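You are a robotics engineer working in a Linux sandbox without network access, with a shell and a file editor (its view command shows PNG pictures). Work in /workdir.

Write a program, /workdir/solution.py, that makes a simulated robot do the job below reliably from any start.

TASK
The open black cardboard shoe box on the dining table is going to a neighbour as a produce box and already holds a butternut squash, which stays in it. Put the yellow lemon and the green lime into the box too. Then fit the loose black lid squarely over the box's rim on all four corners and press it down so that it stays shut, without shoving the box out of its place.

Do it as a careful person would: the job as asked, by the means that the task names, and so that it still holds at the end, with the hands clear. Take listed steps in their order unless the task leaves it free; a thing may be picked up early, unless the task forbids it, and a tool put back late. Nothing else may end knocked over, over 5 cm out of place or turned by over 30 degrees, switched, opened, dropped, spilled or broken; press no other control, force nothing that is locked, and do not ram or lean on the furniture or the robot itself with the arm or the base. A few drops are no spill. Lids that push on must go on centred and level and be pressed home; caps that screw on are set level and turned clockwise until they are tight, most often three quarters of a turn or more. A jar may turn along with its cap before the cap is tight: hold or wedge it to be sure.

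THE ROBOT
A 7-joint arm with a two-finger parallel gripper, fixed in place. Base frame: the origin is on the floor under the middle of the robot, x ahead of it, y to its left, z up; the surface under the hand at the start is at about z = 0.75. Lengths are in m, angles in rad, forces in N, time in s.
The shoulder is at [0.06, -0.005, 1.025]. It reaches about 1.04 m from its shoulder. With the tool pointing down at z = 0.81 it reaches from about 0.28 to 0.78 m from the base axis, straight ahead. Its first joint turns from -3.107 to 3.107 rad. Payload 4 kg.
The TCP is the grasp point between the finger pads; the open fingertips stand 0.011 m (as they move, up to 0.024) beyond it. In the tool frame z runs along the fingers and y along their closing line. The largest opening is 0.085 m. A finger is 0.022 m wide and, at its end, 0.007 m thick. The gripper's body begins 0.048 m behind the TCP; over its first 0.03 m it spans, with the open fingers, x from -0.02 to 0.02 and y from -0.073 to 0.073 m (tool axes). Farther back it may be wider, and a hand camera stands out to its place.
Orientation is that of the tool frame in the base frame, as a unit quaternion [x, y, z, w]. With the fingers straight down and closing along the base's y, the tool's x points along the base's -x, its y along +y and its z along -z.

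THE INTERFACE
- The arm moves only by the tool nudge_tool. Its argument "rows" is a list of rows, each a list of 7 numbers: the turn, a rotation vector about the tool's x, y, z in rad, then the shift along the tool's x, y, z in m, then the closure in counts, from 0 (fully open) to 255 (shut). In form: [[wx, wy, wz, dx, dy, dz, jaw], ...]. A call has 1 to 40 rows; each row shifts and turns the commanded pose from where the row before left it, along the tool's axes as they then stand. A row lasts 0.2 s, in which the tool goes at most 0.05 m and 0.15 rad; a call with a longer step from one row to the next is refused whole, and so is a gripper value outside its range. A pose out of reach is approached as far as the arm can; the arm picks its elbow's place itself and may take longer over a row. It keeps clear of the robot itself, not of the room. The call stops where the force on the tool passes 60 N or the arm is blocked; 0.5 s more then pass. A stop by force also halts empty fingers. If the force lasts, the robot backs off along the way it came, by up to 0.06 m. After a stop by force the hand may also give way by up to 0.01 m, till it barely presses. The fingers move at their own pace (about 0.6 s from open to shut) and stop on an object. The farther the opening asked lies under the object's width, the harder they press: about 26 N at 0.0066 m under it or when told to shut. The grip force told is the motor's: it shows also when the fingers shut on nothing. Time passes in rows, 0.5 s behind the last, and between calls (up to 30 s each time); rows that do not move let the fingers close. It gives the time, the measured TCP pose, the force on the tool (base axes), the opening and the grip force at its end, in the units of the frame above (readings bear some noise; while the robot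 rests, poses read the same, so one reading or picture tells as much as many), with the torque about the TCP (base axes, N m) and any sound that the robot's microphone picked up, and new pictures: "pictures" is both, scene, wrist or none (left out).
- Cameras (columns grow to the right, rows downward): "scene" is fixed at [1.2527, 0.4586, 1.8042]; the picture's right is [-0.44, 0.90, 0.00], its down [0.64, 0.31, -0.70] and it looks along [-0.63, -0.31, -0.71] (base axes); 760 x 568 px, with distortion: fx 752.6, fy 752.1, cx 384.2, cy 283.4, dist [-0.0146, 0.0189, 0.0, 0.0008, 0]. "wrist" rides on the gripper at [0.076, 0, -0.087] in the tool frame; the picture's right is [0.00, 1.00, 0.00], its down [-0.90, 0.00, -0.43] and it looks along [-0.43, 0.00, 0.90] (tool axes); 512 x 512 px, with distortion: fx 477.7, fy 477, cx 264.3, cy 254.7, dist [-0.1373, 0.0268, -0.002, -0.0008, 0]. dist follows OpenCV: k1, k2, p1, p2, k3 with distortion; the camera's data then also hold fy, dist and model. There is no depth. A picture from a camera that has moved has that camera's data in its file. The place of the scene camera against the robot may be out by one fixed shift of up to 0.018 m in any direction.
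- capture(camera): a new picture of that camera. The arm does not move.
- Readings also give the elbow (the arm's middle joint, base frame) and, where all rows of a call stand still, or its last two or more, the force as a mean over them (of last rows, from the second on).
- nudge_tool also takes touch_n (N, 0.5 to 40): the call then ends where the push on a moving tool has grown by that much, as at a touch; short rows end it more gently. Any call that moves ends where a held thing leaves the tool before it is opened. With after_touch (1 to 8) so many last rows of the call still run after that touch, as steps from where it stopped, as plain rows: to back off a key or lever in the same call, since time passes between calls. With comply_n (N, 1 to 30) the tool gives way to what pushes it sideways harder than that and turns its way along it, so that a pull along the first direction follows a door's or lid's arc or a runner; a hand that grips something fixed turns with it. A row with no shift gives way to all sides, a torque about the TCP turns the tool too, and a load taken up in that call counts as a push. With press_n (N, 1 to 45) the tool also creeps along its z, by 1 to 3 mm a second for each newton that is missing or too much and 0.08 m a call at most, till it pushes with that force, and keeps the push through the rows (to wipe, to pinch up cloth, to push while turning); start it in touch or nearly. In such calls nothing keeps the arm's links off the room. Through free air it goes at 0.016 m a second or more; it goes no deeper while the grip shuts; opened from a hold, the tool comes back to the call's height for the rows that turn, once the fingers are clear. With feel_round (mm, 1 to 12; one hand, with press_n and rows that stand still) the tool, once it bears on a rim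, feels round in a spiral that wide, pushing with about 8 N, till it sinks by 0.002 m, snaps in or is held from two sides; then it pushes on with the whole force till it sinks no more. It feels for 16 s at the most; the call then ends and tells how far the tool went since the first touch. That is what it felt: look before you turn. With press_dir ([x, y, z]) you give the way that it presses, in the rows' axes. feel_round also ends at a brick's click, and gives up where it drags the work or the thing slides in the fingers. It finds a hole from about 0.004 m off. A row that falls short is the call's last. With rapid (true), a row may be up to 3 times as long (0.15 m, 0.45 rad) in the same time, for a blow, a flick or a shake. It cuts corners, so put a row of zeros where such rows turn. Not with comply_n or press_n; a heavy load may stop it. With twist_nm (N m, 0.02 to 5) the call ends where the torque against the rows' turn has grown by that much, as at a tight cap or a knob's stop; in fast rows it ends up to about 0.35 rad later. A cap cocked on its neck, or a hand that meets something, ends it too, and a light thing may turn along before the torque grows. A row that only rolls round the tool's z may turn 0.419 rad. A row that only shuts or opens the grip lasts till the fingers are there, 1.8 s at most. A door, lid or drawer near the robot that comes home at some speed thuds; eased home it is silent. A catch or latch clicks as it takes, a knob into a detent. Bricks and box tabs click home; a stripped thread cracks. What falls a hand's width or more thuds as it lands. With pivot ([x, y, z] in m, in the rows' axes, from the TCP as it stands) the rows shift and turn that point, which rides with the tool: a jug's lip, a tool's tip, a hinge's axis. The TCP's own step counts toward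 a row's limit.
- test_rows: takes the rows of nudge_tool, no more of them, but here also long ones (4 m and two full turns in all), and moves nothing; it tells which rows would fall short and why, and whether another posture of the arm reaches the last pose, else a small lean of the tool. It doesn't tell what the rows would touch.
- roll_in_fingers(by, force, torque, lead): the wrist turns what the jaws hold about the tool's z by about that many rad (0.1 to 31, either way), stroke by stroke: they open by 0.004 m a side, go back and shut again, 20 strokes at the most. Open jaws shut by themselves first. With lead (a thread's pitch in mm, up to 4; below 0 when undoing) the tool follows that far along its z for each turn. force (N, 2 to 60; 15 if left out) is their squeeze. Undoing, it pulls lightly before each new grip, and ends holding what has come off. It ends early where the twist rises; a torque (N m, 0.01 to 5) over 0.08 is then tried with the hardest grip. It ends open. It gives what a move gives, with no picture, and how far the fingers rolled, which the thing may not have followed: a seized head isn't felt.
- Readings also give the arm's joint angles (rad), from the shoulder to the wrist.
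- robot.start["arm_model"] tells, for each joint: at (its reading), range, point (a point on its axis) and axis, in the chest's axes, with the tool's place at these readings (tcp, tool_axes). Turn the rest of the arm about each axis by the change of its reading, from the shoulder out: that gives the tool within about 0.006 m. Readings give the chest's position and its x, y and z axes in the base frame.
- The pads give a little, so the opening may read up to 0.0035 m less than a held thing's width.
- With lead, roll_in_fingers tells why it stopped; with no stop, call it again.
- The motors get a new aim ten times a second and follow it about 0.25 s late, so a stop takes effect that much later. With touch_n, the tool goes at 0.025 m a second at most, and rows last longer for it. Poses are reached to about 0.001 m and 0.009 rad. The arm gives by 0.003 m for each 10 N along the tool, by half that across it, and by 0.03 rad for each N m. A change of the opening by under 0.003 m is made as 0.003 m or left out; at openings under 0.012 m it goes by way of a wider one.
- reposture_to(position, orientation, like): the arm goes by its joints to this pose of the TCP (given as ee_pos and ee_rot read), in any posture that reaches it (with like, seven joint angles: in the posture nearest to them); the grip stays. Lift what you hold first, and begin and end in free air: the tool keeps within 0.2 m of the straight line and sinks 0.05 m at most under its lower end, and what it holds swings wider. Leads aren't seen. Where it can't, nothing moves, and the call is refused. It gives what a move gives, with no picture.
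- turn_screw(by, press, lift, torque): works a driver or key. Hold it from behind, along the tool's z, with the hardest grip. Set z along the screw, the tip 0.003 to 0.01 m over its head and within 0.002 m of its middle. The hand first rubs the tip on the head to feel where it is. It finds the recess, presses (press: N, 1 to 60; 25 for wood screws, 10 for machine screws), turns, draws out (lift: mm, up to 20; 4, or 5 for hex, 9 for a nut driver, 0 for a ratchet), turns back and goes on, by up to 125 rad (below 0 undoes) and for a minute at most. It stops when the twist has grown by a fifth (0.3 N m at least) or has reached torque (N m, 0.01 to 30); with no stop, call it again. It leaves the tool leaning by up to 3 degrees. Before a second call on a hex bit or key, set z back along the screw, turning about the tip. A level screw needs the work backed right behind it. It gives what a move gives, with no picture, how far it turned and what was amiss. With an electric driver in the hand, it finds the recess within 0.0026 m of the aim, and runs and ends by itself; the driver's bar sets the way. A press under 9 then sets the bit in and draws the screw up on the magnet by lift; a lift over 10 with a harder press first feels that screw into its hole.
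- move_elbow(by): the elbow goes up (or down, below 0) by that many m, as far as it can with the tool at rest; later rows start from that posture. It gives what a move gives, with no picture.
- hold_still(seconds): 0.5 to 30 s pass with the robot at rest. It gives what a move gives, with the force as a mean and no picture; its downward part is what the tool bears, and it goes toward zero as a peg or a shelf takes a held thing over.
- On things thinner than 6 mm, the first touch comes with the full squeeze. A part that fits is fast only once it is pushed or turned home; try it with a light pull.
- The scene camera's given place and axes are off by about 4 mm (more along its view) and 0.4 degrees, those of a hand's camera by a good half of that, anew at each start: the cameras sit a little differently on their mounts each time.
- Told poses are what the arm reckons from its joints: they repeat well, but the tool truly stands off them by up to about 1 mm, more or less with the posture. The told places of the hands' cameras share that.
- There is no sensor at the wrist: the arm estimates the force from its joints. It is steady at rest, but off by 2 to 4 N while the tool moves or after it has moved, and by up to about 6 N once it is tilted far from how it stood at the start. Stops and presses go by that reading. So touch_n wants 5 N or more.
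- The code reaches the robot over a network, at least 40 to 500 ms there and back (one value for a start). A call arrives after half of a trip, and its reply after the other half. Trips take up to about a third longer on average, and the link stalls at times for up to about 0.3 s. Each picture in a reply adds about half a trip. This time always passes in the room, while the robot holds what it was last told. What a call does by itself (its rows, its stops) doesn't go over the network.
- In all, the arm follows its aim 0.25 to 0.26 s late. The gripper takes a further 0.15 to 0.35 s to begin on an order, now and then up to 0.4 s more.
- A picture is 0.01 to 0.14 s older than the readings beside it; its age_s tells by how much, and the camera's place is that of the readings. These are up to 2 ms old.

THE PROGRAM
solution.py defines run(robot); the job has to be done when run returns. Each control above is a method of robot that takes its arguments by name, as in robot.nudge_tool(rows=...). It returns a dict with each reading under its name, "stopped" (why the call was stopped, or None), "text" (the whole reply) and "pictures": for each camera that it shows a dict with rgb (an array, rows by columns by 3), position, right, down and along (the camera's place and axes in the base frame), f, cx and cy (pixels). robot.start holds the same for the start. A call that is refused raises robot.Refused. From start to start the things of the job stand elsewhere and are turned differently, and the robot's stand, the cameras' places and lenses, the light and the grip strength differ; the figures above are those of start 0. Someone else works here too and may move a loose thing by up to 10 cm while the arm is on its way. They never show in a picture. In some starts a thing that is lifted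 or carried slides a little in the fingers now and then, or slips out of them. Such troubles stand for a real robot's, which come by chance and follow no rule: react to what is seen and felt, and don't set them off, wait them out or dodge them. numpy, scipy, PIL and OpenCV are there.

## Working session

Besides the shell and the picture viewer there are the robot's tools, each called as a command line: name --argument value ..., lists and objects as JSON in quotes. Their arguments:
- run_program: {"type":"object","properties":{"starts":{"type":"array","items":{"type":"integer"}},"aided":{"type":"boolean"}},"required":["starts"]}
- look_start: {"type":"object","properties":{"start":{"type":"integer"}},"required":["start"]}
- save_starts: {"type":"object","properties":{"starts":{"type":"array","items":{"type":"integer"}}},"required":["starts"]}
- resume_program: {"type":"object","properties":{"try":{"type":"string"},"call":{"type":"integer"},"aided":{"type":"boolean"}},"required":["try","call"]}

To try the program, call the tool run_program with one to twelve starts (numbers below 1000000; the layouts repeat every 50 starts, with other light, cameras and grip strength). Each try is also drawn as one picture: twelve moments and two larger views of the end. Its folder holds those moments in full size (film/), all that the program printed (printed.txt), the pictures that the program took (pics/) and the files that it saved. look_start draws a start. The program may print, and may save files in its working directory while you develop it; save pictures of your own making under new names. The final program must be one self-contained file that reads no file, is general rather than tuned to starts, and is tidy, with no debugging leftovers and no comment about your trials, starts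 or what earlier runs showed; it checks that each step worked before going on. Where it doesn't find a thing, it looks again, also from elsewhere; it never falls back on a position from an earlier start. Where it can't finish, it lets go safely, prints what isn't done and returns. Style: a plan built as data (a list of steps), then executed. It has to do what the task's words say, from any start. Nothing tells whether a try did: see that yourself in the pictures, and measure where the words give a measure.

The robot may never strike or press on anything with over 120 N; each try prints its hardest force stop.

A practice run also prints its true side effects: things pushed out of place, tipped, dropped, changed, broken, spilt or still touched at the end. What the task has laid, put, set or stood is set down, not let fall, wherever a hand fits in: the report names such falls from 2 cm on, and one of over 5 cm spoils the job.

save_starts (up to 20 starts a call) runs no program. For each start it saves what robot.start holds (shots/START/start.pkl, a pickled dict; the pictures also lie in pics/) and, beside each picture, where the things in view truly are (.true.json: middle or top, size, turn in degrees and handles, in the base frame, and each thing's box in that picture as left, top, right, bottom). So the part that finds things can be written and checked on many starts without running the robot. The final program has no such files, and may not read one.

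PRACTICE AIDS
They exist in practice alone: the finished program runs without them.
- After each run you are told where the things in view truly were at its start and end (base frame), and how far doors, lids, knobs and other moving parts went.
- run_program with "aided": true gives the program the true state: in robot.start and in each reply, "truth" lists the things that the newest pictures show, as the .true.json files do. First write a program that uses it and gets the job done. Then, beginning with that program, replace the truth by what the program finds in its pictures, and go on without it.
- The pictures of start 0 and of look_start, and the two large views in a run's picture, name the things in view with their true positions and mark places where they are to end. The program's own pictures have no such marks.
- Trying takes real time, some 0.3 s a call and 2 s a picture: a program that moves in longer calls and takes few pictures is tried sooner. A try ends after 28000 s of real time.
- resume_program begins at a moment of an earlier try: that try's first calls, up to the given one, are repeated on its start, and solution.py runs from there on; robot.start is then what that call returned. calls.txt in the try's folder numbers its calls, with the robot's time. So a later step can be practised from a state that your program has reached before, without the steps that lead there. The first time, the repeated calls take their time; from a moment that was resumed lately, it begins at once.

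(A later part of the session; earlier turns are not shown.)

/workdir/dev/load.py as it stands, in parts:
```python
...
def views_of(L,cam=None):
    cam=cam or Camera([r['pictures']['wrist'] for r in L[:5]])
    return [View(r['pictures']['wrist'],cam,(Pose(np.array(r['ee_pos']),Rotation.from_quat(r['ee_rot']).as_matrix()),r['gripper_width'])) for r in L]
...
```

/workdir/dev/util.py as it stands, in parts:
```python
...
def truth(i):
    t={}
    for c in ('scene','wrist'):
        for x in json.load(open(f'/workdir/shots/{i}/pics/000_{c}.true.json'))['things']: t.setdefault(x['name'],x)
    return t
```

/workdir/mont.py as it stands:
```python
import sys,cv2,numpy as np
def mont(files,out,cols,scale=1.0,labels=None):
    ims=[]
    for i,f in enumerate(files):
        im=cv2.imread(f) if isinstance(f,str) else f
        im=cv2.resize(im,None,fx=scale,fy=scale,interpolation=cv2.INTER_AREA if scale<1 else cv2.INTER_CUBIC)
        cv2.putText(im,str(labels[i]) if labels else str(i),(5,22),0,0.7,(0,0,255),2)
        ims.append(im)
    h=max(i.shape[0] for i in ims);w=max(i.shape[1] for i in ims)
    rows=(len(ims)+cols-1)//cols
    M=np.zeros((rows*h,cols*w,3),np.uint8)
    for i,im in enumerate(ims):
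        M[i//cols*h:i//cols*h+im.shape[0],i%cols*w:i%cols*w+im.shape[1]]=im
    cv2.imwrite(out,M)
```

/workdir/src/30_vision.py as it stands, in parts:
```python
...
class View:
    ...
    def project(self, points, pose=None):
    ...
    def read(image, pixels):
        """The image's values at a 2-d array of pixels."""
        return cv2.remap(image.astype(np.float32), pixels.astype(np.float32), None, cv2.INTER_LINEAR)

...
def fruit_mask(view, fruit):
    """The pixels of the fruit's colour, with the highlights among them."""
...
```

View /workdir/v/a.png

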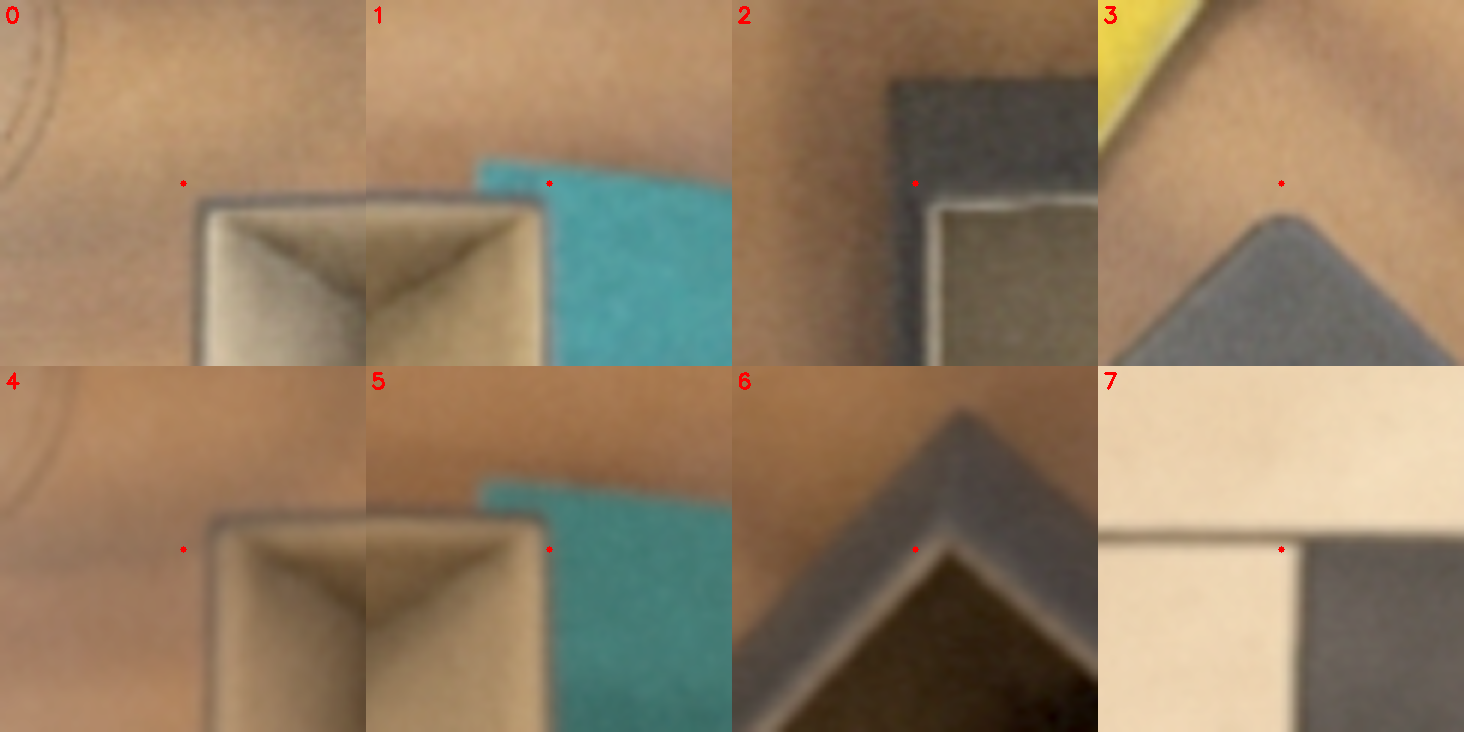

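```bash
cd /workdir; ls; ls src dev data runs; wc -l src/*.py; cat src/10_head.py src/20_arm.py
```

```text
data
dev
mont.py
pics
runs
shots
solution.py
src
start0
v
data:
10.pkl
14.pkl
19.pkl
2.pkl
23.pkl
24.pkl
34.pkl
41.pkl
42.pkl
49.pkl
7.pkl

dev:
am.py
base0.py
collect.py
fake.py
kin0.py
load.py
plan0.py
t1.py
t2.py
util.py

runs:
004_start6
005_start15
006_start15
007_start15
008_start15
009_start15
010_start34
011_start10
011_start14
011_start19
011_start2
011_start23
011_start24
011_start41
011_start42
011_start49
011_start7

src:
10_head.py
20_arm.py
30_vision.py
  107 src/10_head.py
  237 src/20_arm.py
  350 src/30_vision.py
  694 total
"""Put the lemon and the lime into the shoe box, fit the lid over its rim and press it shut."""
from itertools import product
from typing import NamedTuple

import cv2
import numpy as np
from scipy import ndimage
from scipy.optimize import least_squares
from scipy.spatial import cKDTree
from scipy.spatial.transform import Rotation

# Sizes of the things (length, width, height), in m.
TABLE_Z = 0.75
BOX = np.array([0.311, 0.191, 0.116])
LID = np.array([0.319, 0.199, 0.036])
CARD = 0.003
RIM_Z = TABLE_Z + BOX[2]
SHUT_Z = RIM_Z + 0.004

# The robot.
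MAX_OPENING = 0.085
WRIST_BACK = 0.309
SHOULDER = np.array([0.06, 0.0, 1.025])
PLATFORM = (np.array([0.045, 0.05, 0.71]), np.array([0.127, 0.172, 0.032]))
MAST = (np.array([-0.045, 0.175]), 0.025)

X, Y, UP = np.eye(3)


class Trouble(Exception):
    """A step did not work out."""


# ---------------------------------------------------------------------------------------------
# Geometry
# ---------------------------------------------------------------------------------------------

def unit(v):
    return np.asarray(v, float) / np.linalg.norm(v)


def turn(axis, angle=1.0):
    return Rotation.from_rotvec(np.asarray(axis, float) * angle).as_matrix()


def turn_vector(R):
    return Rotation.from_matrix(R).as_rotvec()


def heading(angle):
    return np.array([np.cos(angle), np.sin(angle), 0.0])


def frame(z, y):
    """The axes with this z and a y as near to the given one as can be."""
    z = unit(z)
    y = unit(y - np.dot(y, z) * z)
    return np.column_stack([np.cross(y, z), y, z])


def block_gap(points, middle, half):
    """Distance of points from an axis-aligned block, negative inside it."""
    d = np.abs(points - middle) - half
    return np.linalg.norm(np.maximum(d, 0), axis=-1) + np.minimum(d.max(-1), 0)


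def lattice(*axes):
    return np.stack(np.meshgrid(*axes, indexing="ij"), -1)


class Pose(NamedTuple):
    p: np.ndarray
    R: np.ndarray

    def __matmul__(self, other):
        return Pose(self.place(other.p), self.R @ other.R)

    def inverse(self):
        return Pose(-self.p @ self.R, self.R.T)

    def place(self, points):
        return np.asarray(points) @ self.R.T + self.p

    def local(self, points):
        return (np.asarray(points) - self.p) @ self.R

    def shifted(self, by):
        return Pose(self.p + by, self.R)

    def at_height(self, z):
        return self.shifted((z - self.p[2]) * UP)

    def backed(self, by):
        return self.shifted(-by * self.R[:, 2])

    def changed(self, change):
        """The pose shifted by change[:3] and turned by change[3:], in its own axes."""
        return self @ Pose(np.asarray(change[:3], float), turn(change[3:]))

    @property
    def yaw(self):
        return np.arctan2(self.R[1, 0], self.R[0, 0])


def level_pose(x, y, z, yaw):
    return Pose(np.array([x, y, z]), turn(UP, yaw))


# ---------------------------------------------------------------------------------------------
# The arm
# ---------------------------------------------------------------------------------------------

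def fingertip(opening):
    """How far the fingertips stand beyond the TCP."""
    return 0.024 - 0.053 * (1 - np.sqrt(1 - ((opening / 2 - 0.005) / 0.0572) ** 2))


def hand_blocks(opening):
    """The hand as blocks (middles, half sizes) in the tool frame, the two pads first."""
    pad, tip = opening / 2, fingertip(opening)
    fingers = [(0.011, pad, pad + 0.008, tip - 0.038, tip),
               (0.008, pad, pad + 0.014, tip - 0.040, tip - 0.012),
               (0.014, pad - 0.004, pad + 0.031, tip - 0.062, tip - 0.036)]
    spans = [((-x, side * y0, z0), (x, side * y1, z1))
             for x, y0, y1, z0, z1 in fingers for side in (-1, 1)]
    wide = max(pad + 0.031, 0.064)
    spans += [((-0.020, -wide, -0.100), (0.020, wide, -0.048)),
              ((-0.038, -0.042, -0.240), (0.038, 0.042, -0.098)),
              ((-0.056, -0.022, -0.118), (-0.030, 0.022, -0.078)),
              ((0.061, -0.022, -0.116), (0.098, 0.022, -0.081)),
              ((0.030, -0.010, -0.128), (0.070, 0.010, -0.103)),
              ((0.030, -0.046, -0.166), (0.079, 0.046, -0.135))]
    low, high = np.array(spans).transpose(1, 0, 2)
    return (low + high) / 2, np.abs(high - low) / 2


class Kinematics:
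    """Forward and inverse kinematics, for batches of postures."""

    def __init__(self, start):
        model = start["arm_model"]
        chest = Pose(np.array(start["chest position"]), np.array(start["chest axes"]).T)
        self.at = np.array(model["at"])
        self.low, self.high = np.array(model["range"]).T
        self.points = chest.place(model["point"])
        self.axes = np.array([unit(chest.R @ axis) for axis in model["axis"]])
        self.tool = chest @ Pose(np.array(model["tcp"]), turn(turn_vector(np.array(model["tool_axes"]).T)))

    def forward(self, q):
        """The TCPs, the tool axes, and each joint's point and axis."""
        q = np.atleast_2d(q)
        R, t = np.tile(np.eye(3), (len(q), 1, 1)), np.zeros((len(q), 3))
        points, axes = [], []
        for i in range(7):
            points.append(R @ self.points[i] + t)
            axes.append(R @ self.axes[i])
            R = R @ turn(np.outer(q[:, i] - self.at[i], self.axes[i]))
            t = points[-1] - R @ self.points[i]
        return R @ self.tool.p + t, R @ self.tool.R, np.stack(points, 1), np.stack(axes, 1)

    def pose(self, q):
        tcp, tool, _, _ = self.forward(q)
        return Pose(tcp[0], turn(turn_vector(tool[0])))

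    def inverse(self, pose, seeds):
        """The postures at this pose that the seeds lead to."""
        q = np.array(seeds, float)
        for _ in range(30):
            tcp, tool, points, axes = self.forward(q)
            miss = np.hstack([pose.p - tcp, 0.3 * turn_vector(pose.R @ tool.transpose(0, 2, 1))])
            J = np.concatenate([np.cross(axes, tcp[:, None] - points), 0.3 * axes], 2)
            step = (J @ np.linalg.solve(J.transpose(0, 2, 1) @ J + 4e-4 * np.eye(6), miss[..., None]))[..., 0]
            step *= np.minimum(1, 0.5 / (np.abs(step).max(1, keepdims=True) + 1e-9))
            q = np.clip(q + step, self.low + 0.02, self.high - 0.02)
        return q[np.linalg.norm(miss, axis=1) < 5e-4]

    def links(self, q):
        """The upper arm, the forearm and the wrist as balls (centres, radii)."""
        tcp, tool, points, _ = self.forward(q)
        parts = [(points[:, 1], points[:, 3], 0.048, 8), (points[:, 3], points[:, 5], 0.046, 6),
                 (points[:, 5], tcp - 0.16 * tool[:, :, 2], 0.040, 4)]
        centres = [a[:, None] + np.linspace(0, 1, n)[:, None] * (b - a)[:, None] for a, b, _, n in parts]
        return np.concatenate(centres, 1), np.concatenate([[r] * n for _, _, r, n in parts])


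class Arm:
    """Moves the robot, keeps it clear of the room and checks that it arrives."""

    HAND_BALLS = np.array([[0, -0.035, -0.005, 0.025], [0, 0.035, -0.005, 0.025], [0, -0.04, -0.06, 0.036],
                           [0, 0.04, -0.06, 0.036], [-0.015, 0, -0.11, 0.048], [0.078, 0, -0.1, 0.03],
                           [0.05, 0, -0.15, 0.045]])

    def __init__(self, robot, room):
        self.robot, self.room = robot, room
        self.kinematics = Kinematics(robot.start)
        self.random = np.random.default_rng(0)
        self.reading = robot.start
        self.aim = self.pose
        self.jaw = 0.0
        self.load = np.zeros((0, 4))

    @property
    def pose(self):
        return Pose(np.array(self.reading["ee_pos"]), Rotation.from_quat(self.reading["ee_rot"]).as_matrix())

    @property
    def posture(self):
        return np.array(self.reading["joint angles"])

    @property
    def opening(self):
        return self.reading["gripper_width"]

    # Planning

    def clearance(self, q, with_hand=False):
        """How far each posture keeps from the room and from the robot's own stand."""
        centres, radii = self.kinematics.links(q)
        links = len(radii)
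        if with_hand:
            tcp, tool, _, _ = self.kinematics.forward(q)
            balls = np.vstack([self.HAND_BALLS, self.load])
            centres = np.concatenate([centres, tcp[:, None] + balls[:, :3] @ tool.transpose(0, 2, 1)], 1)
            radii = np.concatenate([radii, balls[:, 3]])
        stand = np.minimum(block_gap(centres, *PLATFORM), np.linalg.norm(centres[..., :2] - MAST[0], axis=-1) - MAST[1])
        gaps = np.minimum(stand + 0.015, self.room.gap(centres)) - radii
        column = block_gap(centres[:, 10:], SHOULDER - 0.13 * UP, [0.0, 0.0, 0.15]) - 0.05 - radii[10:]
        upper_arm = np.linalg.norm(centres[:, links - 1:, None] - centres[:, None, :8], axis=-1).min(2)
        ahead = centres[:, 7:, 0].min(1) + 0.2
        elbow_ahead = centres[:, 7, 0] + 0.04
        return np.minimum.reduce([gaps.min(1), column.min(1), (upper_arm - 0.05 - radii[links - 1:]).min(1),
                                  ahead, np.where(centres[:, 7, 2] < 1.3, elbow_ahead, 1)])

    def strain(self, q):
        """A cost that rises near obstacles and near the joints' ends."""
        to_end = np.minimum(q - self.kinematics.low, self.kinematics.high - q)
        gap = self.clearance(q)
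        return np.where(gap > 0, 4 * np.exp(-gap / 0.02) + 2 * np.exp(-to_end / 0.15).sum(1), np.inf)

    def chain(self, poses, from_here=False):
        """The cost and the postures of the easiest unbroken way through these poses, or None."""
        here, layers = self.posture, []
        last, total = here[None], np.zeros(1)
        for i, pose in enumerate(poses):
            if np.linalg.norm(pose.backed(WRIST_BACK).p - SHOULDER) > 0.73:
                return None
            free = i == 0 and not from_here
            near = last[self.random.integers(len(last), size=max(len(last), 60))]
            seeds = np.vstack([last, near + self.random.normal(0, 0.3 if i == 0 else 0.15, near.shape)])
            if free:
                seeds = np.vstack([seeds, self.random.uniform(self.kinematics.low, self.kinematics.high, (300, 7))])
            q = self.kinematics.inverse(pose, seeds)
            if not len(q):
                return None
            steps = np.abs(q[:, None] - last)
            if free:
                costs = 0.25 * np.linalg.norm(steps, axis=2)
            else:
                costs = total + np.where(steps.max(2) < 0.7, (steps ** 2).sum(2), np.inf)
            total = costs.min(1) + self.strain(q)
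            order = np.argsort(total)[:np.isfinite(total).sum()]
            if not len(order):
                return None
            keep = order[np.unique(np.round(q[order] / 0.18), axis=0, return_index=True)[1]]
            last, total = q[keep], total[keep]
            layers.append((last, costs.argmin(1)[keep]))
        i, postures = total.argmin(), []
        for q, before in reversed(layers):
            postures.insert(0, q[i])
            i = before[i]
        return total.min(), postures

    def routes(self, goal):
        """Clear ways in joint space from here to a posture, as lists of postures, the shortest first."""
        here = self.posture
        need = min(0.03, self.clearance(np.array([here, goal]), True).min() - 0.004)
        along = np.linspace(0, 1, 16)[:, None]
        spread = self.random.uniform(0.05, 0.9, (600, 1)) * self.random.normal(size=(600, 7))
        vias = here + self.random.uniform(0.2, 0.8, (600, 1)) * (goal - here) + spread
        vias = np.clip(vias, self.kinematics.low + 0.1, self.kinematics.high - 0.1)
        length = np.linalg.norm(vias - here, axis=1) + np.linalg.norm(vias - goal, axis=1)
        for way in [[goal]] + [[via, goal] for via in vias[np.argsort(length)]]:
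            q = np.vstack([a + along * (b - a) for a, b in zip([here] + way, way)])
            if self.clearance(q, True).min() >= need:
                yield way

    # Moving

    def reposture(self, q, pose=None):
        pose = pose or self.kinematics.pose(q)
        self.reading = self.robot.reposture_to(position=pose.p.tolist(), like=q.tolist(),
                                               orientation=Rotation.from_matrix(pose.R).as_quat().tolist())
        self.aim = pose
        self.check_arrival()

    def travel(self, goal, pose):
        """Goes through free air to a posture that has this pose."""
        for _, skip in zip(range(4), (0, 1, 5, 20)):
            way = next((w for i, w in enumerate(self.routes(goal)) if i >= skip), None)
            if way is None:
                break
            try:
                for end in way:
                    steps = np.linspace(self.posture, end, 2 + int(np.abs(end - self.posture).max() / 0.9))[1:]
                    for i, q in enumerate(steps, 1):
                        self.reposture(q, pose if end is goal and i == len(steps) else None)
                return
            except self.robot.Refused:
                continue
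        raise Trouble("the arm finds no clear way")

    def rows(self, goal, step, swing):
        spin = turn_vector(self.aim.R.T @ goal.R)
        shift = goal.p - self.aim.p
        count = int(max(np.linalg.norm(shift) / step, np.linalg.norm(spin) / swing)) + 1
        return [[*(spin / count).tolist(), *(shift / count @ self.aim.R @ turn(spin, i / count)).tolist(), self.jaw]
                for i in range(count)]

    def line(self, goal, step=0.03, swing=0.1, touch=None):
        """Goes straight to a pose; tells whether it got there without a stop."""
        rows = self.rows(goal, step, swing)
        for first in range(0, len(rows), 40):
            part = rows[first:first + 40]
            if self.robot.test_rows(rows=part).get("would fall short"):
                self.aim = self.aim if first == 0 else self.pose
                raise Trouble("the arm cannot follow a straight line here")
            self.reading = self.robot.nudge_tool(rows=part, **({"touch_n": touch} if touch else {}))
            if self.reading["stopped"]:
                self.aim = self.pose
                return False
        self.aim = goal
        self.check_arrival()
        return True

    def check_arrival(self):
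        off = self.aim.inverse() @ self.pose
        if self.reading["stopped"] or np.linalg.norm(off.p) > 0.006 or np.linalg.norm(turn_vector(off.R)) > 0.04:
            self.aim = self.pose
            raise Trouble("the hand did not arrive")

    def set_opening(self, opening):
        self.jaw = float(np.clip(255 * (1 - opening / MAX_OPENING), 0, 255))
        self.reading = self.robot.nudge_tool(rows=[[0, 0, 0, 0, 0, 0, self.jaw]])
```

```bash
cd /workdir; cat src/30_vision.py; cat dev/load.py dev/t2.py dev/collect.py
```

```text
# ---------------------------------------------------------------------------------------------
# Pictures
# ---------------------------------------------------------------------------------------------

WOOD_RGB = np.array([1.0, 0.68, 0.42])


def hue_saturation_value(rgb):
    return np.moveaxis(cv2.cvtColor(rgb.astype(np.float32), cv2.COLOR_RGB2HSV), -1, 0)


def between(values, low, high):
    return (values > low) & (values < high)


def disc(radius):
    return cv2.getStructuringElement(cv2.MORPH_ELLIPSE, (2 * radius + 1, 2 * radius + 1))


def white_balance(pictures):
    """The colour gains that give the table's wood its usual tone."""
    rgb = np.concatenate([cv2.blur(picture["rgb"], (4, 4))[::4, ::4] for picture in pictures]) / 255
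    hue, saturation, value = hue_saturation_value(rgb)
    wood = rgb[between(hue, 12, 34) & between(saturation, 0.42, 0.8) & between(value, 0.2, 0.9)]
    return WOOD_RGB / np.median(wood / wood[:, :1], 0) if len(wood) > 1000 else np.ones(3)


def camera_pose(picture):
    axes = np.column_stack([picture["right"], picture["down"], picture["along"]])
    return Pose(np.array(picture["position"], float), turn(turn_vector(axes)))


class Camera:
    """What is known about one camera: its colour gains and the error of its mount."""

    def __init__(self, pictures):
        self.gains = white_balance(pictures)
        self.error = np.zeros(6)


class View:
    """One picture, with the means to go between its pixels and the base frame."""

    def __init__(self, picture, camera, hand=None):
        self.camera, self.told = camera, camera_pose(picture)
        self.matrix = np.array([[picture["f"], 0, picture["cx"]],
                                [0, picture.get("fy", picture["f"]), picture["cy"]], [0, 0, 1]])
        self.distortion = np.array(picture.get("dist", np.zeros(5)), float)
        self.rgb = (picture["rgb"] / 255 * camera.gains).astype(np.float32)
        self.hue, self.saturation, self.value = hue_saturation_value(cv2.GaussianBlur(self.rgb, (0, 0), 1.0))
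        self.vivid = 2 * self.rgb.max(2) - self.rgb.min(2)
        self.clear = np.zeros(self.hue.shape, np.float32)
        self.clear[2:-2, 2:-2] = 1
        if hand:
            self.hide_fingers(*hand)

    def hide_fingers(self, tool, opening):
        corners = np.array(list(product((-1, 1), repeat=3)))
        for middle, half in list(zip(*hand_blocks(opening)))[:6]:
            outline = self.project(tool.place(middle + corners * (half + 0.003)), self.told)
            cv2.fillConvexPoly(self.clear, cv2.convexHull(outline.astype(np.int32)), 0)

    @property
    def pose(self):
        return self.told.changed(self.camera.error)

    def project(self, points, pose=None):
        local = (pose or self.pose).local(points)
        x, y = (local[..., i] / np.maximum(local[..., 2], 1e-3) for i in (0, 1))
        k1, k2, p1, p2, k3 = self.distortion
        r2 = np.minimum(x * x + y * y, 1.5)
        radial = 1 + k1 * r2 + k2 * r2 ** 2 + k3 * r2 ** 3
        bent = np.stack([x * radial + 2 * p1 * x * y + p2 * (r2 + 2 * x * x),
                         y * radial + p1 * (r2 + 2 * y * y) + 2 * p2 * x * y], -1)
        return np.clip(bent * np.diag(self.matrix)[:2] + self.matrix[:2, 2], -3000, 3000)

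    def rays(self, pixels):
        flat = cv2.undistortPoints(np.array(pixels, float).reshape(-1, 1, 2), self.matrix, self.distortion)[:, 0]
        rays = np.column_stack([flat, np.ones(len(flat))]) @ self.pose.R.T
        return rays / np.linalg.norm(rays, axis=1, keepdims=True)

    @staticmethod
    def read(image, pixels):
        """The image's values at a 2-d array of pixels."""
        return cv2.remap(image.astype(np.float32), pixels.astype(np.float32), None, cv2.INTER_LINEAR)

    def wood(self):
        return between(self.hue, 19, 32) & between(self.saturation, 0.40, 0.72)

    def cardboard(self):
        return between(self.hue, 31, 42) & between(self.saturation, 0.33, 0.85)

    def black(self):
        return (self.saturation < 0.33) & (self.value < 0.5)


def mosaic(views, images, points):
    """The mean of the views' images at a 2-d array of points, and which points were seen at all."""
    total, weight = 0, 0
    for view, image in zip(views, images):
        pixels = view.project(points)
        seen = view.read(view.clear, pixels)
        total, weight = total + seen * view.read(image, pixels), weight + seen
    return total / np.maximum(weight, 1e-6), weight > 0.5


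# ---------------------------------------------------------------------------------------------
# Finding the table's edge, the box, the lid and the squash
# ---------------------------------------------------------------------------------------------

CELL = 0.004
GROUND = lattice(np.arange(0.05, 1.2, CELL), np.arange(-0.7, 0.85, CELL), [0.0])[:, :, 0]


def best_match(image, seen, depth_in_shape, reach, yaws, band=0.014, fill=0.0):
    """Where and how turned a shape stands out best from its surround: score, cell and yaw."""
    span = np.arange(-int(reach / CELL), int(reach / CELL) + 1) * CELL
    offsets = lattice(span, span, [0.0])[:, :, 0]
    image, seen = (image * seen).astype(np.float32), seen.astype(np.float32)

    def mean(region):
        kernel = (region / region.sum()).astype(np.float32)
        cover = cv2.filter2D(seen, -1, kernel, borderType=cv2.BORDER_CONSTANT)
        return cv2.filter2D(image, -1, kernel, borderType=cv2.BORDER_CONSTANT) / np.maximum(cover, 1e-3), cover

    best = (-np.inf, None, None)
    for yaw in yaws:
        depth = depth_in_shape(offsets @ turn(UP, yaw))
        inside, cover_in = mean(between(depth, 0, band) + fill * (depth > 0))
        outside, cover_out = mean(between(depth, -band, 0))
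        score = (inside - outside) * np.minimum(1, np.minimum(cover_in, cover_out) / 0.8)
        if score.max() > best[0]:
            best = (score.max(), np.unravel_index(score.argmax(), score.shape), yaw)
    return best


def find_rectangle(views, masks, size, z, fill):
    """The rough pose of a level rectangle at this height that the masks fill, or None."""
    image, seen = mosaic(views, masks, GROUND + z * UP)
    seen &= block_gap(GROUND[..., :2], PLATFORM[0][:2], PLATFORM[1][:2]) > 0
    score, cell, yaw = best_match(image, seen, lambda p: -block_gap(p[..., :2], 0, size[:2] / 2), 0.21,
                                  np.radians(np.arange(0, 180, 3)), fill=fill)
    return level_pose(*GROUND[cell][:2], z, yaw) if score > 0.4 else None


def find_table_edge(views):
    """A frame on the table's near edge whose x points onto the table, or None."""
    wood, seen = mosaic(views, [view.wood() for view in views], GROUND + TABLE_Z * UP)
    points, wood, best = GROUND[seen], wood[seen], (0, None)
    for yaw in np.radians(np.arange(-45, 45, 0.5)):
        row = np.round(points @ heading(yaw) / CELL).astype(int) + 200
        share = np.bincount(row, wood, 500) / np.maximum(np.bincount(row, minlength=500), 60)
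        rise = np.convolve(share, [1, 1, 1, -2, -2, -2], "same")[:200 + int(0.7 / CELL)] / 3
        if rise.max() > best[0]:
            best = (rise.max(), Pose((rise.argmax() - 200.5) * CELL * heading(yaw) + TABLE_Z * UP, turn(UP, yaw)))
    return best[1] if best[0] > 0.3 else None


SQUASH_BALLS = np.array([(-0.064, 0.051), (-0.045, 0.049), (-0.025, 0.043), (-0.005, 0.037), (0.015, 0.033),
                         (0.035, 0.031), (0.055, 0.030), (0.075, 0.028)])
SQUASH_Z = TABLE_Z + 0.054


def depth_in_squash(points):
    return np.max([r - np.linalg.norm(points - x * X, axis=-1) for x, r in SQUASH_BALLS], 0)


def find_squash(view, box):
    """The pose of the squash (x towards its neck) in a view from above the box, or None."""
    spots = lattice(*(np.arange(-s / 2, s / 2, CELL) for s in BOX[:2]), [SQUASH_Z - RIM_Z])[:, :, 0]
    light, seen = mosaic([view], [np.log(view.value + 0.02)], box.place(spots))
    score, cell, yaw = best_match(light, seen, depth_in_squash, 0.14, np.radians(np.arange(0, 360, 5)), band=0.01)
    return box @ Pose(spots[cell], turn(UP, yaw)) if score > 0.25 else None


def outline(size, pose, eye, open_top):
    """Points on the edges of a black block that show from the eye: place, direction, way to the black side.

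    The block's frame lies in the middle of its top. An open top shows as a black-to-brown step all round.
    """
    eye, half, edges = pose.local(eye), size / 2, []
    middle = -half[2] * UP
    faces = [(axis, side) for axis in range(3) for side in (-1, 1)]
    facing = {(axis, side): side * (eye - middle)[axis] > half[axis] for axis, side in faces}
    for a, b in product(faces, faces):
        if a[0] >= b[0]:
            continue
        out_a, out_b = (side * np.eye(3)[axis] for axis, side in (a, b))
        along = np.eye(3)[3 - a[0] - b[0]]
        centre = middle + (out_a + out_b) * half
        if open_top and b == (2, 1):
            centre, black_side = centre - 0.0015 * out_a, out_a
        elif facing[a] != facing[b]:
            black_side = -(out_a + out_b)
            centre = centre + 0.0005 * black_side
        else:
            continue
        reach = along @ half - 0.008
        edges += [(centre + t * along, along, black_side) for t in np.arange(-reach, reach, 0.008)]
    return np.array(edges).transpose(1, 0, 2)


def seek_edges(view, pose, edges, width):
    """Where the edges show in the view, sought so many pixels to either side.

    Gives the edge points that were found, their pixels, the pixel normals, and how many were in sight.
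    """
    points, along, black_side = edges
    pixels = view.project(pose.place(points))
    tangent = view.project(pose.place(points + 0.002 * along)) - pixels
    tangent /= np.linalg.norm(tangent, axis=1, keepdims=True) + 1e-9
    normal = tangent[:, ::-1] * [1, -1]
    normal *= np.sign(np.sum(normal * (pixels - view.project(pose.place(points + 0.002 * black_side))), 1))[:, None]
    across = np.arange(-width - 1, width + 1.01, 0.25)
    lines = pixels[:, None] + across[:, None] * normal[:, None]
    profile = np.mean([view.read(view.vivid, lines + t * tangent[:, None]) for t in range(-2, 3)], 0)
    rise = ndimage.gaussian_filter1d(np.sqrt(profile + 0.02), 3, order=1)[:, 4:-4] * 4
    in_sight = view.read(view.clear, lines).min(1) > 0.9
    found = in_sight & (rise.max(1) > 0.02) & between(rise.argmax(1), 0, rise.shape[1] - 1)
    hits = pixels + across[4 + rise.argmax(1), None] * normal
    return points[found], hits[found], normal[found], in_sight.sum()


LEVEL = [0, 1, 5]
FREE = [0, 1, 2, 3, 4, 5]
MOUNT_SPREAD = np.array([0.002, 0.002, 0.003, 0.004, 0.004, 0.004])


def fit_blocks(views, blocks, calibrate=False, widths=(14, 8, 4, 3)):
    """Fits blocks (size, open top, rough pose, free axes) to their outlines, and if asked the camera's mount.

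    Gives their poses, and for each the share of its outline in sight that was found where it belongs.
    """
    camera, poses = views[0].camera, [block[2] for block in blocks]
    starts = np.cumsum([0] + [len(block[3]) for block in blocks])

    def unpack(x):
        changes = np.zeros((len(blocks), 6))
        for change, block, start in zip(changes, blocks, starts):
            change[block[3]] = x[start:start + len(block[3])]
        return [pose.changed(c) for pose, c in zip(poses, changes)], x[-6:] if calibrate else camera.error

    def misses(x):
        moved, error = unpack(x)
        return [np.sum((view.project(moved[i].place(points), view.told.changed(error)) - hits) * normal, 1)
                for i, view, (points, hits, normal, _) in sought]

    def residuals(x):
        prior = [x[:starts[-1]] / 0.05] + ([x[-6:] / MOUNT_SPREAD] * 8 if calibrate else [])
        return np.concatenate(misses(x) + prior)

    for width in widths:
        sought = [(i, view, seek_edges(view, poses[i], outline(size, poses[i], view.pose.p, open_top), width))
                  for i, (size, open_top, _, _) in enumerate(blocks) for view in views]
        first = np.concatenate([np.zeros(starts[-1]), camera.error if calibrate else []])
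        x = least_squares(residuals, first, loss="cauchy", f_scale=width / 4, x_scale=0.001, max_nfev=25).x
        last = misses(x)
        poses, camera.error = unpack(x)
    good, in_sight = np.zeros((2, len(blocks)))
    for (i, _, found), miss in zip(sought, last):
        good[i] += np.sum(np.abs(miss) < 1.5)
        in_sight[i] += found[3]
    return poses, good / np.maximum(in_sight, 60)


# ---------------------------------------------------------------------------------------------
# Finding the fruit and the things that stand around
# ---------------------------------------------------------------------------------------------

class Fruit(NamedTuple):
    name: str
    length: float
    width: float
    hues: tuple
    saturation: float


LEMON = Fruit("lemon", 0.084, 0.057, (39, 63), 0.62)
LIME = Fruit("lime", 0.059, 0.047, (63, 110), 0.58)


class Sighting(NamedTuple):
    eye: np.ndarray
    ray: np.ndarray
    distance: float
    long_axis: np.ndarray

    def at_height(self, z):
        return self.eye + self.ray * (z - self.eye[2]) / self.ray[2]


def fruit_mask(view, fruit):
    """The pixels of the fruit's colour, with the highlights among them."""
    coloured = between(view.hue, *fruit.hues) & (view.value > 0.12)
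    patches, _ = ndimage.label(coloured & (view.saturation > fruit.saturation - 0.25))
    strong = ndimage.binary_opening(coloured & (view.saturation > fruit.saturation), disc(2))
    near = cv2.dilate(strong.astype(np.uint8), disc(12)) > 0
    mask = ndimage.binary_fill_holes(np.isin(patches, patches[strong]) & near)
    return cv2.morphologyEx(mask.astype(np.uint8), cv2.MORPH_OPEN, disc(3))


def sight_fruit(view, fruit):
    """The whole, oval patches of the fruit's colour that have its size somewhere just above the table."""
    sightings = []
    for contour in cv2.findContours(fruit_mask(view, fruit), cv2.RETR_EXTERNAL, cv2.CHAIN_APPROX_NONE)[0]:
        hull = cv2.convexHull(contour)
        if cv2.contourArea(contour) < max(120, 0.85 * cv2.contourArea(hull)):
            continue
        if view.read(view.clear, contour).min() < 0.5:
            continue
        rays = view.rays(hull)
        axes = frame(rays.mean(0), view.pose.R[:, 1])
        local = rays @ axes
        m = cv2.moments((1000 * local[:, :2] / local[:, 2:]).astype(np.float32))
        spread, ways = np.linalg.eigh(np.array([[m["mu20"], m["mu11"]], [m["mu11"], m["mu02"]]]) / m["m00"])
        across, lengthways = 4 * np.sqrt(spread) / 1000 + 1 / view.matrix[0, 0]
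        ray = unit(axes @ [m["m10"] / m["m00"], m["m01"] / m["m00"], 1000])
        distance = fruit.width / across
        on_table = (TABLE_Z + fruit.width / 2 - view.pose.p[2]) / min(ray[2], -0.05)
        if 0.68 < distance / on_table < 1.2 and lengthways / across < 1.15 * fruit.length / fruit.width:
            long_axis = axes[:, :2] @ ways[:, 1]
            sightings.append(Sighting(view.pose.p, ray, distance, unit(long_axis - ray * long_axis[2] / ray[2])))
    return sightings


def triangulate(sightings):
    """The point nearest to the sightings' rays, and by how much it misses them."""
    aside = [np.eye(3) - np.outer(s.ray, s.ray) for s in sightings]
    point = np.linalg.lstsq(sum(aside), sum(A @ s.eye for A, s in zip(aside, sightings)), rcond=None)[0]
    return point, max(np.linalg.norm(A @ (point - s.eye)) for A, s in zip(aside, sightings))


TALLEST = 0.17


def clutter_heights(views):
    """For each ground cell, how high something may stand there: what no view sees the bare table through."""
    bare = []
    for view in views:
        light = cv2.GaussianBlur(np.log(view.value + 0.03), (0, 0), 0.8)
        smooth = np.abs(light - cv2.GaussianBlur(light, (0, 0), 2.5)) < 0.025
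        bare.append(cv2.erode((view.wood() & smooth & (view.clear > 0)).astype(np.uint8), disc(3)))
    heights = np.zeros(GROUND.shape[:2])
    for height in np.arange(0.01, TALLEST + 0.001, 0.005):
        points = GROUND + (TABLE_Z + height) * UP
        free = np.any([view.read(mask, view.project(points)) > 0.9 for view, mask in zip(views, bare)], 0)
        heights[~free] = height
    return heights

import sys,time; sys.path.insert(0,'/workdir/dev'); sys.path.insert(0,'/workdir')
from util import start,truth,pickle
from mont import mont
import glob
for f in sorted(glob.glob('/workdir/src/*.py')): exec(compile(open(f).read(),f,'exec'))
def views_of(L,cam=None):
    cam=cam or Camera([r['pictures']['wrist'] for r in L[:5]])
    return [View(r['pictures']['wrist'],cam,(Pose(np.array(r['ee_pos']),Rotation.from_quat(r['ee_rot']).as_matrix()),r['gripper_width'])) for r in L]
SS=(2,7,10,14,19,23,24,34,41,42,49)
np.set_printoptions(suppress=True,linewidth=200)
exec(open('dev/load.py').read())
wrap=lambda a,t:(np.degrees(a)-t+90)%180-90
ims=[]
for s in SS:
    t0=time.time(); L=pickle.load(open(f'data/{s}.pkl','rb')); V=views_of(L); t=truth(s); B=np.array(t['shoe box']['centre']); Lc=B+[-0.1,0.33,0]
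    S=V[:5]
    box=find_rectangle(S,[v.cardboard() for v in S],BOX,RIM_Z,0.3); lid=find_rectangle(S,[v.black() for v in S],LID,TABLE_Z+LID[2],0.3); edge=find_table_edge(S)
    print(s,np.round(V[0].camera.gains,2),'coarse',np.round((box.p-B)[:2]*1000),np.round((lid.p-Lc)[:2]*1000),'edge',np.round(edge.p[0]-B[0],3),np.round(np.degrees(edge.yaw),1),end=' ')
    (box,lid),g=fit_blocks(V,[(BOX,True,box,LEVEL),(LID,False,lid,LEVEL)],True)
    sq=find_squash(V[-2],box)
    print('fine',np.round((box.p-B)[:2]*1000,1),round(wrap(box.yaw,90),2),np.round((lid.p-Lc)[:2]*1000,1),round(wrap(lid.yaw,0),2),np.round(g,2),np.round(V[0].camera.error*1000,1),'sq',np.round((sq.p-B)[:2]*1000),round(np.degrees(sq.yaw)),'%.1fs'%(time.time()-t0))
    for F in (LEMON,LIME):
        c=np.array(t[F.name]['centre']); ss=[x for v in V for x in sight_fruit(v,F)]
        ok=[x for x in ss if np.linalg.norm(x.at_height(c[2])-c)<0.02]
        p,m=triangulate(ok); top=min(ok,key=lambda x:x.ray[2])
        print('     ',F.name,len(ok),'false',len(ss)-len(ok),np.round((p-c)*1000,1),round(m*1000,1),'yaw',round(wrap(np.arctan2(top.long_axis[1],top.long_axis[0]),t[F.name]['yaw'])),np.round([x.distance/np.linalg.norm(c-x.eye) for x in ok],2))
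    H=clutter_heights(V); ims.append(cv2.applyColorMap((H/0.17*255).astype(np.uint8),cv2.COLORMAP_TURBO))
mont(ims,'v/a.png',4,1.2,SS)
import pickle
class Room:
    def gap(self,P): return np.where(P[...,0]>0.18,P[...,2]-0.93,1)
def run(robot):
    arm=Arm(robot,Room()); c=robot.start['pictures']['wrist']
    mount=arm.pose.inverse()@Pose(np.array(c['position']),turn(turn_vector(np.column_stack([c['right'],c['down'],c['along']]))))
    t=robot.start['truth']; t=t['things'] if isinstance(t,dict) else t
    t={x['name']:np.array(x['centre']) for x in t}; B=t['shoe box']; L=B+[-0.1,0.33,-0.04]
    log=[robot.start]
    def look(eye,at,rolls=np.arange(0,6.28,np.pi/4)):
        best=None
        for r in rolls:
            pose=Pose(np.array(eye,float),frame(np.array(at)-eye,heading(r)))@mount.inverse()
            ch=arm.chain([pose])
            if ch and (best is None or ch[0]<best[0]): best=(ch[0],ch[1][0],pose,r)
        if best is None: print('no view',eye); return
        arm.travel(best[1],best[2]); e=arm.aim.inverse()@arm.pose
        r=robot.capture(camera='wrist'); r={**arm.reading,'pictures':r['pictures']}; log.append(r)
        print(round(arm.reading['time_s']),np.round(eye,2),round(best[3],1),round(best[0],2),np.round(arm.posture,1),np.round(e.p*1000,1),np.round(turn_vector(e.R),3))
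    look([0.38,0.36,1.33],[0.42,0.38,0.75]); look([0.42,-0.05,1.33],[0.5,-0.03,0.75])
    look([0.7,-0.25,1.25],[0.78,-0.08,0.75]); look([0.7,0.3,1.25],[0.78,0.12,0.75])
    for n in ('lime','lemon'):
        F=t[n]; look(F+[-0.03,0,0.36],F)
    F=(t['lime']+t['lemon'])/2
    look(F+[-0.05,-0.33,0.3],F); look(F+[-0.05,0.33,0.3],F)
    look(B+[0,0,0.44],B,[0.0]); look(B+[0,0,0.44],B,[np.pi])
    look(L+[0,0,0.42],L)
    pickle.dump(log,open('log.pkl','wb'))
```

```bash
cd /workdir; cat dev/util.py mont.py; cat > dev/t3.py <<'E'
exec(open('dev/load.py').read())
L=pickle.load(open('data/34.pkl','rb')); V=views_of(L); t=truth(34); print(t['lemon'],t['lime'],V[0].camera.gains)
ims=[]
for v in V:
    im=(np.clip(v.rgb,0,1)*255).astype(np.uint8).copy()
    for F,c in ((LEMON,(255,0,0)),(LIME,(0,0,255))):
        cs=cv2.findContours(fruit_mask(v,F),cv2.RETR_EXTERNAL,cv2.CHAIN_APPROX_NONE)[0]
        cv2.drawContours(im,cs,-1,c,1)
    px=v.project(np.array(t['lemon']['centre'])).astype(int)
    if (px>0).all() and (px<511).all(): print(px,v.hue[px[1],px[0]],v.saturation[px[1],px[0]],v.value[px[1],px[0]])
    ims.append(im[...,::-1])
mont(ims,'v/a.png',4,0.8)
E
python dev/t3.py
```

```text
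import numpy as np, cv2, pickle, json
from scipy.spatial.transform import Rotation as Rot
def proj(c,P):
    P=np.atleast_2d(P)-c['position']; X=np.column_stack([P@c['right'],P@c['down'],P@c['along']])
    x,y=X[:,0]/X[:,2],X[:,1]/X[:,2]; k1,k2,p1,p2,k3=c['dist']; r=x*x+y*y; g=1+k1*r+k2*r*r+k3*r**3
    return np.column_stack([c['f']*(x*g+2*p1*x*y+p2*(r+2*x*x))+c['cx'],c['fy']*(y*g+p1*(r+2*y*y)+2*p2*x*y)+c['cy']])
def rays(c,uv):
    uv=np.atleast_2d(uv).astype(float)
    K=np.array([[c['f'],0,c['cx']],[0,c['fy'],c['cy']],[0,0,1]])
    xy=cv2.undistortPointsIter(uv[:,None,:],K,np.array(c['dist'],float),None,None,(3,30,1e-8))[:,0]
    return xy[:,:1]*c['right']+xy[:,1:]*c['down']+c['along']
def onplane(c,uv,z):
    d=rays(c,uv); return c['position']+d*((z-c['position'][2])/d[:,2])[:,None]
def ortho(c,z,x0,x1,y0,y1,res):
    X,Y=np.meshgrid(np.arange(x0,x1,res),np.arange(y0,y1,res),indexing='ij')
    uv=proj(c,np.column_stack([X.ravel(),Y.ravel(),np.full(X.size,z)])).astype(np.float32).reshape(*X.shape,2)
    return cv2.remap(np.ascontiguousarray(c['rgb'][...,::-1]),uv[...,0],uv[...,1],cv2.INTER_LINEAR)
def start(i): return pickle.load(open(f'/workdir/shots/{i}/start.pkl','rb'))
def truth(i):
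    t={}
    for c in ('scene','wrist'):
        for x in json.load(open(f'/workdir/shots/{i}/pics/000_{c}.true.json'))['things']: t.setdefault(x['name'],x)
    return t
import sys,cv2,numpy as np
def mont(files,out,cols,scale=1.0,labels=None):
    ims=[]
    for i,f in enumerate(files):
        im=cv2.imread(f) if isinstance(f,str) else f
        im=cv2.resize(im,None,fx=scale,fy=scale,interpolation=cv2.INTER_AREA if scale<1 else cv2.INTER_CUBIC)
        cv2.putText(im,str(labels[i]) if labels else str(i),(5,22),0,0.7,(0,0,255),2)
        ims.append(im)
    h=max(i.shape[0] for i in ims);w=max(i.shape[1] for i in ims)
    rows=(len(ims)+cols-1)//cols
    M=np.zeros((rows*h,cols*w,3),np.uint8)
    for i,im in enumerate(ims):
        M[i//cols*h:i//cols*h+im.shape[0],i%cols*w:i%cols*w+im.shape[1]]=im
    cv2.imwrite(out,M)
{'name': 'lemon', 'centre': [0.781, -0.281, 0.778], 'size': [0.084, 0.058, 0.057], 'yaw': -75.0, 'tilt': 0, 'foot_top_z': [0.75, 0.807], 'box': [401, 490, 442, 541]} {'name': 'lime', 'centre': [0.766, 0.018, 0.773], 'size': [0.059, 0.048, 0.046], 'yaw': -83.0, 'tilt': 0, 'foot_top_z': [0.75, 0.796], 'box': [491, 366, 518, 394]} [1.         1.05333333 1.085     ]
[455 238] 52.165955 0.85557836 0.99771404
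[461 443] 28.515415 0.4036889 0.1858198
[265 252] 49.703266 0.86356276 0.9974429
[337 304] 61.03817 0.57229435 1.0098057
```

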